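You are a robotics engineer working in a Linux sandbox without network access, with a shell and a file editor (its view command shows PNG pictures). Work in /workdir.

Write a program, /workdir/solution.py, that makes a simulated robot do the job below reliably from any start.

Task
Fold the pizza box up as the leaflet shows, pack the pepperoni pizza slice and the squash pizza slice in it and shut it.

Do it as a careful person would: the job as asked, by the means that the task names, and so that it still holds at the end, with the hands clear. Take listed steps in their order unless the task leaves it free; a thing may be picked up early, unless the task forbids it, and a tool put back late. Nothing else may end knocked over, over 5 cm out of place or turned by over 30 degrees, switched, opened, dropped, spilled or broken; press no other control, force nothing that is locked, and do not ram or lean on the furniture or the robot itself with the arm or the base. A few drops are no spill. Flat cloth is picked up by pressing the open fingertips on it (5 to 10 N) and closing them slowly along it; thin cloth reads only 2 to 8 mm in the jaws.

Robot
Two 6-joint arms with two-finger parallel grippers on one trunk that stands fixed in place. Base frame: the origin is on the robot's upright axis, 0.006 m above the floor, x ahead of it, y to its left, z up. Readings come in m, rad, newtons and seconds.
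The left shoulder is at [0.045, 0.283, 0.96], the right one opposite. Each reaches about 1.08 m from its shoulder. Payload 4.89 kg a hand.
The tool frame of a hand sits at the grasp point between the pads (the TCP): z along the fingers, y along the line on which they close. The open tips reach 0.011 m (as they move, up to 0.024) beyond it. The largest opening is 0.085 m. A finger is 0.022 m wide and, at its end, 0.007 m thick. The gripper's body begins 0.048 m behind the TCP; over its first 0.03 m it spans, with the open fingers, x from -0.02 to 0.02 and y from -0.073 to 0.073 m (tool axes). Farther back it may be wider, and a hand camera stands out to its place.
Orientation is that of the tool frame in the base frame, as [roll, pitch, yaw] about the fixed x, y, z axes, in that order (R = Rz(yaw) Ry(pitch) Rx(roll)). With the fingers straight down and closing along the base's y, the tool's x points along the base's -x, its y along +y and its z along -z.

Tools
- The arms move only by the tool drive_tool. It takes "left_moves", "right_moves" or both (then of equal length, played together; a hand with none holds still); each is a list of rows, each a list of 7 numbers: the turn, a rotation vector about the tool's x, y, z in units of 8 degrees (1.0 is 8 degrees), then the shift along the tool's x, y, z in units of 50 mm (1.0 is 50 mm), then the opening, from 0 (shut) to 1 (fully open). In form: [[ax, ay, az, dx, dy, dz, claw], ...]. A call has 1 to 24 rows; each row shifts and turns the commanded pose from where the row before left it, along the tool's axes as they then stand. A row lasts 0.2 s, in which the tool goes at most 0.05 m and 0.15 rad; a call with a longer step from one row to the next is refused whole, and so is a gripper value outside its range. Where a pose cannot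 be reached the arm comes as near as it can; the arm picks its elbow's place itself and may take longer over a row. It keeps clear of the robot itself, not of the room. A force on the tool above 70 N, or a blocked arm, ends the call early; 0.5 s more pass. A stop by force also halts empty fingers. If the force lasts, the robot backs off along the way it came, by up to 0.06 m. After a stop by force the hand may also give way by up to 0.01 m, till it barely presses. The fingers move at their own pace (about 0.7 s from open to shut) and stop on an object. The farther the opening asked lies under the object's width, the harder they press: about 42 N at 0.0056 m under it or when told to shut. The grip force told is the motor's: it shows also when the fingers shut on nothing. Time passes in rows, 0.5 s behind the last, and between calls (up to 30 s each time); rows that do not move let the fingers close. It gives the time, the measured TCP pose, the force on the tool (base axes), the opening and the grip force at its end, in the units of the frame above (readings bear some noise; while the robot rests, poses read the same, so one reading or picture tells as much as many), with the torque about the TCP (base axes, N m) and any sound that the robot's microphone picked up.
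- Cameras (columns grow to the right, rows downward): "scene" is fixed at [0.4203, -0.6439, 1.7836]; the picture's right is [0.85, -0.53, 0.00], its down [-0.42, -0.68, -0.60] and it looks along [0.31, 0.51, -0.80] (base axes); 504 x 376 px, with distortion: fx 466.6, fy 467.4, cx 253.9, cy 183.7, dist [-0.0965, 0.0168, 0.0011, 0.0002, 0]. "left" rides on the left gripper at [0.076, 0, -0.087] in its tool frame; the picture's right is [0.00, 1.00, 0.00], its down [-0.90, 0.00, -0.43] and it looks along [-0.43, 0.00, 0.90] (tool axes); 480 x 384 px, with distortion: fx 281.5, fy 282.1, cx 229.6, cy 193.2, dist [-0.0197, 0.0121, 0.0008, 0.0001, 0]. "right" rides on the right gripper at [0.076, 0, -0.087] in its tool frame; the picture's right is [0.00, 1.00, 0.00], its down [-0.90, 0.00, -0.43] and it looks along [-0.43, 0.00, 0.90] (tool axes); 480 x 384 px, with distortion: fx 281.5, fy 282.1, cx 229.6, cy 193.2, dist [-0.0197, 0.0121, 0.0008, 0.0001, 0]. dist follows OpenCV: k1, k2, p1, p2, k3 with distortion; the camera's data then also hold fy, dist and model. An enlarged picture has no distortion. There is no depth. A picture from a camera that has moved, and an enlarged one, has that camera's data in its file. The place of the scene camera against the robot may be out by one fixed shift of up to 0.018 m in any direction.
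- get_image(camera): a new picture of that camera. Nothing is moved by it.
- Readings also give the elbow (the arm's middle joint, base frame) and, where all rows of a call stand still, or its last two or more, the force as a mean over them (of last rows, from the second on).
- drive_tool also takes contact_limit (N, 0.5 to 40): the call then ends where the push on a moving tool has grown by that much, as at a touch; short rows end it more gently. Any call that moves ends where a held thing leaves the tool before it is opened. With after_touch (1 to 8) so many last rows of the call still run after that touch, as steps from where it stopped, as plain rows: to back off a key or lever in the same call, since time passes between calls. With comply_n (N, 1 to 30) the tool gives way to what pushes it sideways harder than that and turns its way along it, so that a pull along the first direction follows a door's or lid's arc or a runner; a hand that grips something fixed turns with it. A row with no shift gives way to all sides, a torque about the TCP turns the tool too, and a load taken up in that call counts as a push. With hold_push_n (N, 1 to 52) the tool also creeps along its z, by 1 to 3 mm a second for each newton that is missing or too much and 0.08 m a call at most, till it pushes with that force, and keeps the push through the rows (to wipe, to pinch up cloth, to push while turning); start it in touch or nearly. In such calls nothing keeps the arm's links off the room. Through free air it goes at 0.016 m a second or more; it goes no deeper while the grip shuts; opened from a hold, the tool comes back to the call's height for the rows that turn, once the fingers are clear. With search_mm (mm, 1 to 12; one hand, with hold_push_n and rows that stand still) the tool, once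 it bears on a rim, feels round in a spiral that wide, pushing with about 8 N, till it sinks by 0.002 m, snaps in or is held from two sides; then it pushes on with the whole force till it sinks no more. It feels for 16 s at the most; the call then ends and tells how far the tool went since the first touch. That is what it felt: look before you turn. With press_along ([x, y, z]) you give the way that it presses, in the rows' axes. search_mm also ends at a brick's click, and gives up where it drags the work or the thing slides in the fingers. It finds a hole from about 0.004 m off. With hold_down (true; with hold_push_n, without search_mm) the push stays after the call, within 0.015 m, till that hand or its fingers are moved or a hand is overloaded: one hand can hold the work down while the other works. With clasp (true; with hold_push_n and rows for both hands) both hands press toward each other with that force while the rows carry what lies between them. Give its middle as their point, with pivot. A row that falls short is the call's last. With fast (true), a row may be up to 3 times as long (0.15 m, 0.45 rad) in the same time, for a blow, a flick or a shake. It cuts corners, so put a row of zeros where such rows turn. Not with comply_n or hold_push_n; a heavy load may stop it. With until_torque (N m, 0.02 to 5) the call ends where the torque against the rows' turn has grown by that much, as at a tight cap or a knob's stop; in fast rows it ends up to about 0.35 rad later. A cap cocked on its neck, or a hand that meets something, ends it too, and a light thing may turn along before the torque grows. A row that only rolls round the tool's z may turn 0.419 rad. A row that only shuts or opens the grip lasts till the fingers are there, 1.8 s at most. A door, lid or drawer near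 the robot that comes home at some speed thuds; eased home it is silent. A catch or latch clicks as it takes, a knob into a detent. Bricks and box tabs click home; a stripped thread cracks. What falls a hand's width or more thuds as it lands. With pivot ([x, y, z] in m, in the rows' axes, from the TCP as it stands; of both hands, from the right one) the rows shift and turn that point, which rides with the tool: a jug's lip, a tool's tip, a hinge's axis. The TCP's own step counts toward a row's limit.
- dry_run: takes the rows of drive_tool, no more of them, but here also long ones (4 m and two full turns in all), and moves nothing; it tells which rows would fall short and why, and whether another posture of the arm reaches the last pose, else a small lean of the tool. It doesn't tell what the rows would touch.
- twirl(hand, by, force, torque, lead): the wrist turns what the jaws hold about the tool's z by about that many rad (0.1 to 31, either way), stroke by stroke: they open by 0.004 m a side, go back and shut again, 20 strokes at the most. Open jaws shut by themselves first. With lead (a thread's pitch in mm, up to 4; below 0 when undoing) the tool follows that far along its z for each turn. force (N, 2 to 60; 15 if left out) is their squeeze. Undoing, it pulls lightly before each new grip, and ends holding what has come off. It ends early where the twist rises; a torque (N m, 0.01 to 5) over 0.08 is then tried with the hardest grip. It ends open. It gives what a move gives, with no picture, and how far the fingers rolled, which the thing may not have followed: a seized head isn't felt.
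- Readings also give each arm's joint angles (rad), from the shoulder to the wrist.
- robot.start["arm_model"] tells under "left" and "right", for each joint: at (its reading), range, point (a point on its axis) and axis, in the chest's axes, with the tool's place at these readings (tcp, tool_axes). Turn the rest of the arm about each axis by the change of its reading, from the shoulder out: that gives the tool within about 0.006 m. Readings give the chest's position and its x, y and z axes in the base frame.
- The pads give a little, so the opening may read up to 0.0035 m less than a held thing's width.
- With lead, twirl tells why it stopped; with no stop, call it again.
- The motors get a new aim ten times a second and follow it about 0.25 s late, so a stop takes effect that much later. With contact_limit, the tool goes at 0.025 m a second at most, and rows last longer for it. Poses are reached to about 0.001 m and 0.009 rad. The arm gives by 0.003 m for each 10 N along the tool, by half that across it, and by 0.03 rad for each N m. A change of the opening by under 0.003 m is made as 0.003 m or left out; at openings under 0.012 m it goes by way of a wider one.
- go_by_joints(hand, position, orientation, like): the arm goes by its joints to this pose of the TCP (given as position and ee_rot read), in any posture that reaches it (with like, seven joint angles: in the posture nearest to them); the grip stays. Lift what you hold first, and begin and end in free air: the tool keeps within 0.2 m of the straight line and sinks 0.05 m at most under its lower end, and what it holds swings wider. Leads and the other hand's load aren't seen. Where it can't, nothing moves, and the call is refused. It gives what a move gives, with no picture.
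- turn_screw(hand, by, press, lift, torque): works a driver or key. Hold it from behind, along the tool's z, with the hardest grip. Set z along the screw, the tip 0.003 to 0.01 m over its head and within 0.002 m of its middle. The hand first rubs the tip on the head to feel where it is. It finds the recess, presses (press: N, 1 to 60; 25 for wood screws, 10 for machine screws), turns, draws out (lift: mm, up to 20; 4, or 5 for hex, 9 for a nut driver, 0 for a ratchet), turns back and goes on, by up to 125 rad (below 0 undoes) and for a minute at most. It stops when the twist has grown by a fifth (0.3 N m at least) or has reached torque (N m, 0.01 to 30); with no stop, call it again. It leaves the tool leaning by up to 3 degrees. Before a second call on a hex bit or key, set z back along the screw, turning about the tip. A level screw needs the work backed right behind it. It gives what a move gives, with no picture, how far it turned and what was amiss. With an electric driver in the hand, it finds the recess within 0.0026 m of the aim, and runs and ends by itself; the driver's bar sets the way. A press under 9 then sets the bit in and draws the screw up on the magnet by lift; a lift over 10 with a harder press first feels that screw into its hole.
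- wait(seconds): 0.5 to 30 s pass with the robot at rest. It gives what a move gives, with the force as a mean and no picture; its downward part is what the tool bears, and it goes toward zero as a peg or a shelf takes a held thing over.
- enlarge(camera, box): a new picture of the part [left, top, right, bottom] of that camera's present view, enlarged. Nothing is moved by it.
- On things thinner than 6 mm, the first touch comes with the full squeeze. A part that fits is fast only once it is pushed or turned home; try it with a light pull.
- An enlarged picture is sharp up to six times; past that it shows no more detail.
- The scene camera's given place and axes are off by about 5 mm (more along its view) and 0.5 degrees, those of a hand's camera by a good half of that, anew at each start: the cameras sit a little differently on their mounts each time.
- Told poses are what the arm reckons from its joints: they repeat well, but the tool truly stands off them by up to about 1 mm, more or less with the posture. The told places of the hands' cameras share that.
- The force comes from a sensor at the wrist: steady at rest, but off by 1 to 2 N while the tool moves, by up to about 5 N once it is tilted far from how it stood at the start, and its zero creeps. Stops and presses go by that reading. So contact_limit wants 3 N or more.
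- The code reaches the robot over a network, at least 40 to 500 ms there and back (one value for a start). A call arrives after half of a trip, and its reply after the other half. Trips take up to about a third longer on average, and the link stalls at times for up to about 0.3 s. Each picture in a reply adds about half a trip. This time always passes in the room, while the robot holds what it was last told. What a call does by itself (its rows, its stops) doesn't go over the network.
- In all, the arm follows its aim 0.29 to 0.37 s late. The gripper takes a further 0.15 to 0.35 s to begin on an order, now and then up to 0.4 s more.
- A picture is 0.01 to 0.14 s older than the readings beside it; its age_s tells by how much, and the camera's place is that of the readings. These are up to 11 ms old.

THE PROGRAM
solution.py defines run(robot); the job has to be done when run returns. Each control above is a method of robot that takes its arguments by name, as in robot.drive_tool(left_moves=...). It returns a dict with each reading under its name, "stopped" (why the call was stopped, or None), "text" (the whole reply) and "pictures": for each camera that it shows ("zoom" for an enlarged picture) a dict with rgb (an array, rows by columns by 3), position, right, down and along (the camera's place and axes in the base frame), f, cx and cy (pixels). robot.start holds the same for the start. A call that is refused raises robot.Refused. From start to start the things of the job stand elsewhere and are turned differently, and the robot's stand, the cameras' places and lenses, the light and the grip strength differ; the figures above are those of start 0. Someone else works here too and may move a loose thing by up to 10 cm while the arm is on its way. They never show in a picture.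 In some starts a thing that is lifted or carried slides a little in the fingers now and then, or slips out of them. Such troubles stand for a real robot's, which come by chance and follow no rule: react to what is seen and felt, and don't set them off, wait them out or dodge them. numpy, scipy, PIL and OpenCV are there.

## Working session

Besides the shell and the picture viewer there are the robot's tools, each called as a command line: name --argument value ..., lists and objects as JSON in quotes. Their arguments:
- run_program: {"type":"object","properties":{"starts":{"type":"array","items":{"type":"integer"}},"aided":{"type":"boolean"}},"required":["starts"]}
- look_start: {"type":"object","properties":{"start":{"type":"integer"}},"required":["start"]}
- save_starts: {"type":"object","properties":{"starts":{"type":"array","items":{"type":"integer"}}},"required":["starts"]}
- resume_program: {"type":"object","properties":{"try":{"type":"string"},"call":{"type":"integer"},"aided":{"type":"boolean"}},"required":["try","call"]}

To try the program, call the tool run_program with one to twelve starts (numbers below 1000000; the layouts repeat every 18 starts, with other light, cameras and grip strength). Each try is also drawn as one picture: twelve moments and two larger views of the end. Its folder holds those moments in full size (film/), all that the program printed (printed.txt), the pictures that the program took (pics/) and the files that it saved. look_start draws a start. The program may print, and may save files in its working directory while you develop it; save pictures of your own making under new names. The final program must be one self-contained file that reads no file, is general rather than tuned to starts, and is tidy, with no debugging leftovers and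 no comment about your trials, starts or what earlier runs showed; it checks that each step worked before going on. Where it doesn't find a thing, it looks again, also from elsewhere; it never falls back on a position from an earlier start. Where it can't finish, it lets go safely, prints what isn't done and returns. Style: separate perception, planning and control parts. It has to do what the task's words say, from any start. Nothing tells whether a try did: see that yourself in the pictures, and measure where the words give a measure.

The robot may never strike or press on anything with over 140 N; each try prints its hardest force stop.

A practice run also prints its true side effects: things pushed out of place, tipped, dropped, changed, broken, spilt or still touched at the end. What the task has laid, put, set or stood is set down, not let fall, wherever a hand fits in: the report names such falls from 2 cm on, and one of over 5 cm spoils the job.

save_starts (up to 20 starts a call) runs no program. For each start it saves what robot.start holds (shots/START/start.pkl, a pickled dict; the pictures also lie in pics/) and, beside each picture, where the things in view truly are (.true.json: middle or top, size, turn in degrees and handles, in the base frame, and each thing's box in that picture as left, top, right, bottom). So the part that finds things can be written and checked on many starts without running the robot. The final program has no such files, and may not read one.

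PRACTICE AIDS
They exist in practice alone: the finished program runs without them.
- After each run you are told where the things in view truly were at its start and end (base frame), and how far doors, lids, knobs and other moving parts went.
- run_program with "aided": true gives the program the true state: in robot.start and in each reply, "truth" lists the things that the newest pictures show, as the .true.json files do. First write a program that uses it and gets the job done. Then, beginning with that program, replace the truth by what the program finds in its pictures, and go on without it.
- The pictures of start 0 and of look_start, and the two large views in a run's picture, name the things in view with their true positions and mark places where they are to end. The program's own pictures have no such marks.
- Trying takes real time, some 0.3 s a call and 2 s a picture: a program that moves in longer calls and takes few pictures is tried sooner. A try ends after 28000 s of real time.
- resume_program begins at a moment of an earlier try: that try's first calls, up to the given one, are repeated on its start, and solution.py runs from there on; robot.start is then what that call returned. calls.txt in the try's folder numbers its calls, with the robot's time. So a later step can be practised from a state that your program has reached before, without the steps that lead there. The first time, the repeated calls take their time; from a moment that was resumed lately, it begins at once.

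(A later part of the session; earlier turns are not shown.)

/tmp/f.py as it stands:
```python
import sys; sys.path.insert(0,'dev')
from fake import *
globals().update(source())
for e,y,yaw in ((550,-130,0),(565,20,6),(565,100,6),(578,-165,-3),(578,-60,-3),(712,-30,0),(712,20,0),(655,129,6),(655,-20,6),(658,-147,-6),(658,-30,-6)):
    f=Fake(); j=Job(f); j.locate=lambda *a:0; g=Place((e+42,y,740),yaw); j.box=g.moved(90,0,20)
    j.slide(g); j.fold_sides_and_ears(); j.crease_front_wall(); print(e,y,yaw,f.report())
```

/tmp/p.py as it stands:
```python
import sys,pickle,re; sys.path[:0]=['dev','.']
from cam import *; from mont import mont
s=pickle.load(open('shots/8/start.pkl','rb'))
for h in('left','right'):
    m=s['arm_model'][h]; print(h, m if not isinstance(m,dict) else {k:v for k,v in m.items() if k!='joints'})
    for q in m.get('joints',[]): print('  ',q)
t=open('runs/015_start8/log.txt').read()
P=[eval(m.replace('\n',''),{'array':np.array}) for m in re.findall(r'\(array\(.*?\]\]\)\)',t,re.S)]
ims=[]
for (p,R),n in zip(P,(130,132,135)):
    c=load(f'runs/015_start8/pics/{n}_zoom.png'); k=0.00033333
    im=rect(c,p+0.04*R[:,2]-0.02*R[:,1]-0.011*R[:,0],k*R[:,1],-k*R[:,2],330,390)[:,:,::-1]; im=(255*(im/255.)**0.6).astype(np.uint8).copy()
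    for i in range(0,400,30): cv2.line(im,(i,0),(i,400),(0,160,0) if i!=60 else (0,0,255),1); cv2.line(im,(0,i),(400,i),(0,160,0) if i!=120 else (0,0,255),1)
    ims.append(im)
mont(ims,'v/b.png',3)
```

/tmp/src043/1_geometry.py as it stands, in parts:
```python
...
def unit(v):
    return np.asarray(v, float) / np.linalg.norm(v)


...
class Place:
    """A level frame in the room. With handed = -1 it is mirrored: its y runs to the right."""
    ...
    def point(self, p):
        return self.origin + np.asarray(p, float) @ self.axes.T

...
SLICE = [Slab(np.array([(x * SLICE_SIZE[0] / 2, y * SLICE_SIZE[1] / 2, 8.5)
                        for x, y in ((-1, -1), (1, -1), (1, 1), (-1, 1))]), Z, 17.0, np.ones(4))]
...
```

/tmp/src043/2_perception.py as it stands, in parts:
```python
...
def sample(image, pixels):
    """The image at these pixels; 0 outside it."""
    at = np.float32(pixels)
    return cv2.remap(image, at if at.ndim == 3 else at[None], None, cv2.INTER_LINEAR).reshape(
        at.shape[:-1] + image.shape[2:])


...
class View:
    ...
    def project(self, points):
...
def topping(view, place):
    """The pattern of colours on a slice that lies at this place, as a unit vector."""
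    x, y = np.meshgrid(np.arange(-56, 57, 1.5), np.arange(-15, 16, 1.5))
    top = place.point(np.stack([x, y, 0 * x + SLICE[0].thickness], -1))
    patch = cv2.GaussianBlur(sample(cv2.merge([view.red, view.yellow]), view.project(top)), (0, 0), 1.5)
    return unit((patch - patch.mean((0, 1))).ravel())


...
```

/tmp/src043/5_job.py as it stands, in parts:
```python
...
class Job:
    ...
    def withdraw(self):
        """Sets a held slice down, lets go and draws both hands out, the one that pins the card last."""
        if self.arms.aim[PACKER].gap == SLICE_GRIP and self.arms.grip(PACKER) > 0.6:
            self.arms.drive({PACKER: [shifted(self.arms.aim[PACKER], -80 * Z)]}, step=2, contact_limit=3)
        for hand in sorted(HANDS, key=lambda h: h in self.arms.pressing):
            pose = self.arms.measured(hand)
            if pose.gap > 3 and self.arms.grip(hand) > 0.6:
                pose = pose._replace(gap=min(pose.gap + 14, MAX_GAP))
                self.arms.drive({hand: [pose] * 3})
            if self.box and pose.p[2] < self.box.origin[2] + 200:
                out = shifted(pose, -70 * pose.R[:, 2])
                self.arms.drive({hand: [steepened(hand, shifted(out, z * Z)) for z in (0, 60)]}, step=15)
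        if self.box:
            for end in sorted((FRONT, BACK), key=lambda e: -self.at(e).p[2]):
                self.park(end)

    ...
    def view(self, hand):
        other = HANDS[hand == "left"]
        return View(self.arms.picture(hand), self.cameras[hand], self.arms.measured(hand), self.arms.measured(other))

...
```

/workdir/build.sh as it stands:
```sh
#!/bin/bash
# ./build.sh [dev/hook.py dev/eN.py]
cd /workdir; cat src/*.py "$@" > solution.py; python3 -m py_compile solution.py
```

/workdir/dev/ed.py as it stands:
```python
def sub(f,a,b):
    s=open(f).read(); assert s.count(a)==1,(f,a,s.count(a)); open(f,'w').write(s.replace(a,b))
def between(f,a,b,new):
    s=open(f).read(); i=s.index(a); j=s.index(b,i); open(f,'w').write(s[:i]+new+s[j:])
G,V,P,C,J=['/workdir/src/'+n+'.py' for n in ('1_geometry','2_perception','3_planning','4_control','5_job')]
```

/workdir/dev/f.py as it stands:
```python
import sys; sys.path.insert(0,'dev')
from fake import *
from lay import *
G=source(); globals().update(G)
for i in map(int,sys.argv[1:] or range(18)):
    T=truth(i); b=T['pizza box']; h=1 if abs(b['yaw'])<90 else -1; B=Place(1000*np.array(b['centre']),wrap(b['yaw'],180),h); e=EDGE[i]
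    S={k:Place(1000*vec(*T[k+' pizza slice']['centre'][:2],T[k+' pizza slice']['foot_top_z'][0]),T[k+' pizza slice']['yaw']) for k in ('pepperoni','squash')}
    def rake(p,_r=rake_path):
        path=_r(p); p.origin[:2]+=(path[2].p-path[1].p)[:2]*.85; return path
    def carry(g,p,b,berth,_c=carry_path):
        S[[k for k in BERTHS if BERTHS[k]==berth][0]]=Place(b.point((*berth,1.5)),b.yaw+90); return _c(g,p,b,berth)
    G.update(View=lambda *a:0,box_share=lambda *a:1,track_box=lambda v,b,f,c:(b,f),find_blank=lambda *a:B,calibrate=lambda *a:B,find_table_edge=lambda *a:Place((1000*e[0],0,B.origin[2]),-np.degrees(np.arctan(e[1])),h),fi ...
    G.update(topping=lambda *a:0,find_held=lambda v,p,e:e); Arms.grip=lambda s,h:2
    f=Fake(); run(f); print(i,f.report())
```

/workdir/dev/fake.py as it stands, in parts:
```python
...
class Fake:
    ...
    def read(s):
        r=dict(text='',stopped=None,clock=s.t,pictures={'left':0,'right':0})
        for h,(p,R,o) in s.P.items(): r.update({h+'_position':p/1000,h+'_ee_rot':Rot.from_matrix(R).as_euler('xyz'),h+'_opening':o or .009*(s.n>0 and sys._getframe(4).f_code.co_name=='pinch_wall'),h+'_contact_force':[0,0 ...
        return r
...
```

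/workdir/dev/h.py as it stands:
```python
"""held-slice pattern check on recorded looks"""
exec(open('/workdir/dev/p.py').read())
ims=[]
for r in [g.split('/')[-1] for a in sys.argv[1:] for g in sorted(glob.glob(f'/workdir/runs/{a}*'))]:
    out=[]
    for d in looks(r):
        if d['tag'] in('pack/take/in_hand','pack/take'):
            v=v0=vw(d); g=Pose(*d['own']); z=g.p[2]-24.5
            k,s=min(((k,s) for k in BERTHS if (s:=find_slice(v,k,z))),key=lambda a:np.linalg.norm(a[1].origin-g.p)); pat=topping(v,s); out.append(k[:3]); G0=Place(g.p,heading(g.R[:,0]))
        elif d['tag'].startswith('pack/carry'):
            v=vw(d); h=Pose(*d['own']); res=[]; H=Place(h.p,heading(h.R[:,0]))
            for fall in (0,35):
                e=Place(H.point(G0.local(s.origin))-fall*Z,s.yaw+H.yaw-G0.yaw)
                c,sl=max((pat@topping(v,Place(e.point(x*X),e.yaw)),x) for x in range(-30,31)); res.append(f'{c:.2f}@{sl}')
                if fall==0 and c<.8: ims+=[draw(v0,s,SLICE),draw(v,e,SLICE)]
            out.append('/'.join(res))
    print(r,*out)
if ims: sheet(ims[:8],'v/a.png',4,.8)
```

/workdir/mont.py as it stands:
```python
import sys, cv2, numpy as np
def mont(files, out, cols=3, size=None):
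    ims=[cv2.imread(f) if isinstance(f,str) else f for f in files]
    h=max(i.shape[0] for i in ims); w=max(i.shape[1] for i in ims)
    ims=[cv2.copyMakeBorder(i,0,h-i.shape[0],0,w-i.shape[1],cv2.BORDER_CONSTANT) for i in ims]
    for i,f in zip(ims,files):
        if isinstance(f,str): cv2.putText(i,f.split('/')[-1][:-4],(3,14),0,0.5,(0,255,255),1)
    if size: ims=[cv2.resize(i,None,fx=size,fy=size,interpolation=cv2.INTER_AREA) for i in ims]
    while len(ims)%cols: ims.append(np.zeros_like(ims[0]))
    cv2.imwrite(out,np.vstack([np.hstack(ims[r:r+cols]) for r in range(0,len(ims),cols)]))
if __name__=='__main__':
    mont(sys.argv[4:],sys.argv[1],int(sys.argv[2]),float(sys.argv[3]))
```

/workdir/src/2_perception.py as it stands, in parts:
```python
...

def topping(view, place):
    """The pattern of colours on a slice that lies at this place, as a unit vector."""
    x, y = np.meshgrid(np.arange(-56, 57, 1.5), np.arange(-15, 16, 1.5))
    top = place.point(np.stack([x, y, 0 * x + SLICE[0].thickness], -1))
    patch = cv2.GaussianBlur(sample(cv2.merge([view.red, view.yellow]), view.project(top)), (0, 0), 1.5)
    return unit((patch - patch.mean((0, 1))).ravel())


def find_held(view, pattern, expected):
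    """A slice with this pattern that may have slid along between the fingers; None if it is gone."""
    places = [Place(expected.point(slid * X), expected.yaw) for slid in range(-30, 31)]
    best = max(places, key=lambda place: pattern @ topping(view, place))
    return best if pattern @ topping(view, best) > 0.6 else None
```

View /workdir/v/a.png

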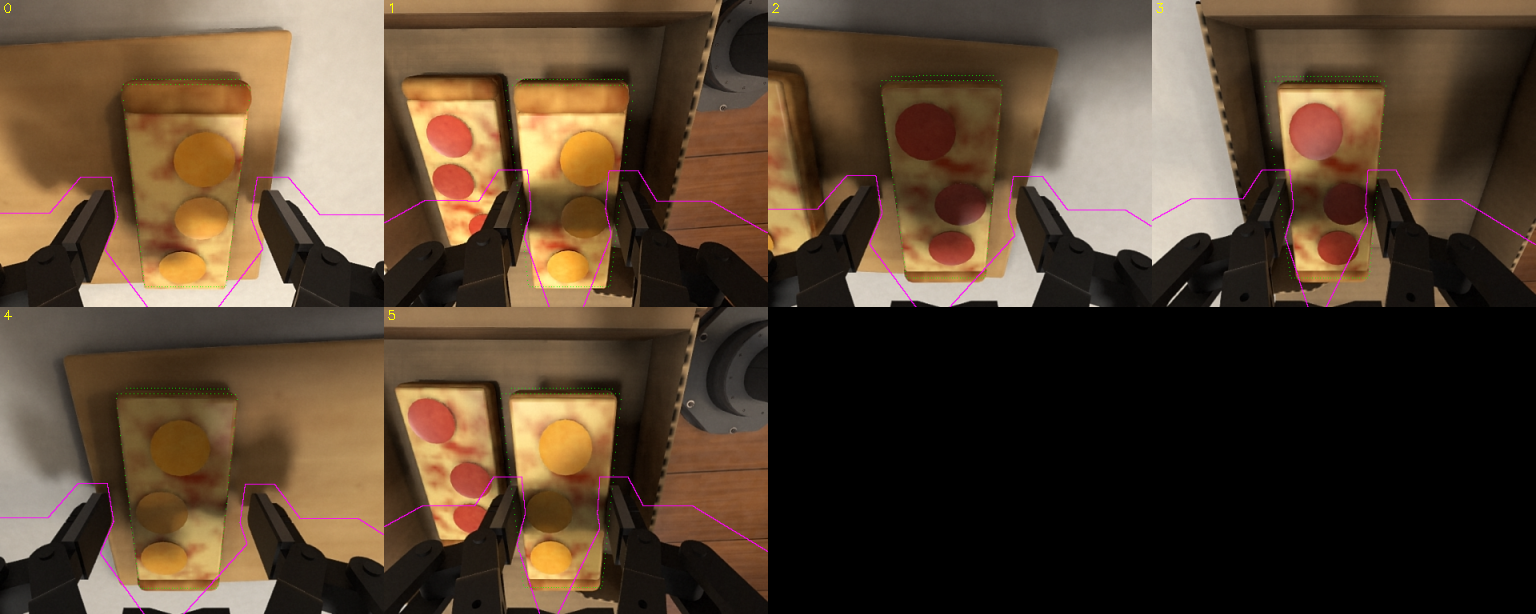

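```bash
cd /workdir && python3 - <<'P'
import sys; sys.path.insert(0,'dev')
from ed import *
s=open(V).read(); open(V,'w').write(s[:s.index("def topping")]+'''def topping(view, place):
    """The pattern on a slice that lies at this place, without its light and shade, as a unit vector."""
    x, y = np.meshgrid(np.arange(-56, 57, 1.5), np.arange(-15, 16, 1.5))
    pixels = view.project(place.point(np.stack([x, y, 0 * x + SLICE[0].thickness], -1)))
    patch = cv2.merge([sample(view.light, pixels), sample(view.yellow, pixels)])
    return unit(np.tanh(15 * (cv2.GaussianBlur(patch, (0, 0), 1) - cv2.GaussianBlur(patch, (0, 0), 4))).ravel())


def find_held(view, pattern, expected):
    """A slice with this pattern that may have slid along or down between the fingers; None if it is gone."""
    places = [Place(expected.point((along, aside, -down)), expected.yaw)
              for along in np.arange(-30, 31, 1.5) for aside in (-2, 0, 2) for down in (0, 5, 10)]
    best = max(places, key=lambda place: pattern @ topping(view, place))
    return best if pattern @ topping(view, best) > 0.55 else None
''')
sub('dev/h.py',"c,sl=max((pat@topping(v,Place(e.point(x*X),e.yaw)),x) for x in range(-30,31)); res.append(f'{c:.2f}@{sl}')","c,*sl=max((pat@topping(v,Place(e.point((x,y,-z)),e.yaw)),int(x),y,z) for x in np.arange(-30,31,1.5) for y in(-2,0,2) for z in(0,5,10)); res.append(f'{c:.2f}'+(f'@{sl[0]},{sl[1]},{sl[2]}' if fall==0 else ''))")
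P
time python3 dev/h.py 043 042 038_start6 038_start16
```

```text
043_start24 pep 0.77@0,2,0/0.34 squ 0.69@0,2,0/0.28
043_start3 pep 0.91@0,0,0/0.37 squ 0.90@0,0,0/0.28
043_start4 pep 0.82@0,2,0/0.29 squ 0.79@0,0,0/0.31
043_start5 pep 0.87@0,0,0/0.34 squ 0.87@0,0,0/0.26
043_start7 pep 0.86@0,0,0/0.34 squ 0.82@-1,0,0/0.31
042_start1 pep 0.91@1,0,0/0.34 0.87@0,0,0/0.34 pep 0.93@1,0,0/0.34 0.92@1,0,0/0.34 pep 0.92@0,0,0/0.33 0.93@0,0,0/0.33
042_start17 pep 0.94@0,-2,0/0.37 0.84@0,-2,0/0.36 squ 0.91@0,-2,0/0.29 0.73@0,-2,0/0.24
042_start2 pep 0.92@0,0,0/0.37 pep 0.93@0,0,0/0.36 0.73@0,0,0/0.31 pep 0.94@0,0,0/0.35 0.90@0,0,0/0.36
042_start24 pep 0.88@-1,0,0/0.35 0.77@-1,0,0/0.34 pep 0.94@-1,0,10/0.42 0.93@-1,0,10/0.43 pep 0.95@0,0,0/0.34 0.94@0,0,0/0.33
038_start6 pep 0.79@0,0,0/0.37 squ 0.68@-1,0,0/0.26
038_start16 pep 0.88@0,0,0/0.35 squ 0.76@-1,0,0/0.25
real	0m18.512s
user	0m18.126s
sys	0m0.264s
```

```bash
cd /workdir && sed -i 's/min(pose.gap + 14, MAX_GAP)/min(pose.gap + 11, MAX_GAP)/' src/5_job.py; ls runs/002*/pics runs/003*/pics runs/001*/pics 2>/dev/null | head -40
```

```text
runs/002_start15/pics:
000_left.json
000_left.png
000_right.json
000_right.png
000_scene.json
000_scene.png
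001_zoom.json
001_zoom.png
002_zoom.json
002_zoom.png
003_zoom.json
003_zoom.png
004_zoom.json
004_zoom.png
005_zoom.json
005_zoom.png
006_zoom.json
006_zoom.png
007_zoom.json
007_zoom.png
008_zoom.json
008_zoom.png
009_zoom.json
009_zoom.png
010_zoom.json
010_zoom.png

runs/003_start9/pics:
000_left.json
000_left.png
000_right.json
000_right.png
000_scene.json
000_scene.png
002_left.json
002_left.png
005_left.json
005_left.png
010_left.json
```

```bash
cd /workdir && python3 mont.py v/a.png 5 0.45 runs/002_start15/pics/0*_zoom.png; python3 -c "
import cv2; print(cv2.imread('/workdir/v/a.png').shape)"
```

```text
(338, 1135, 3)
```

View /workdir/v/a.png

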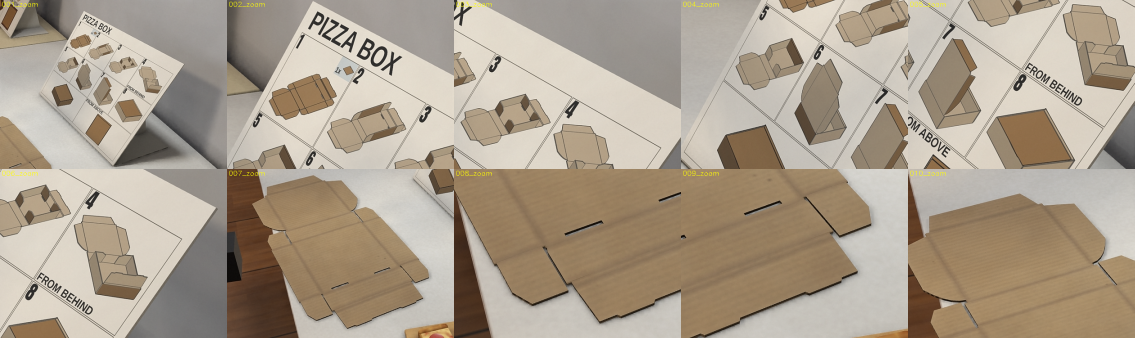

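```bash
cd /workdir && python3 dev/f.py 1 16 17; ./build.sh dev/hook.py
```

```text
1 561s fold_side/fold_long_flap:reach=2.8
16 580s 
17 580s 
```

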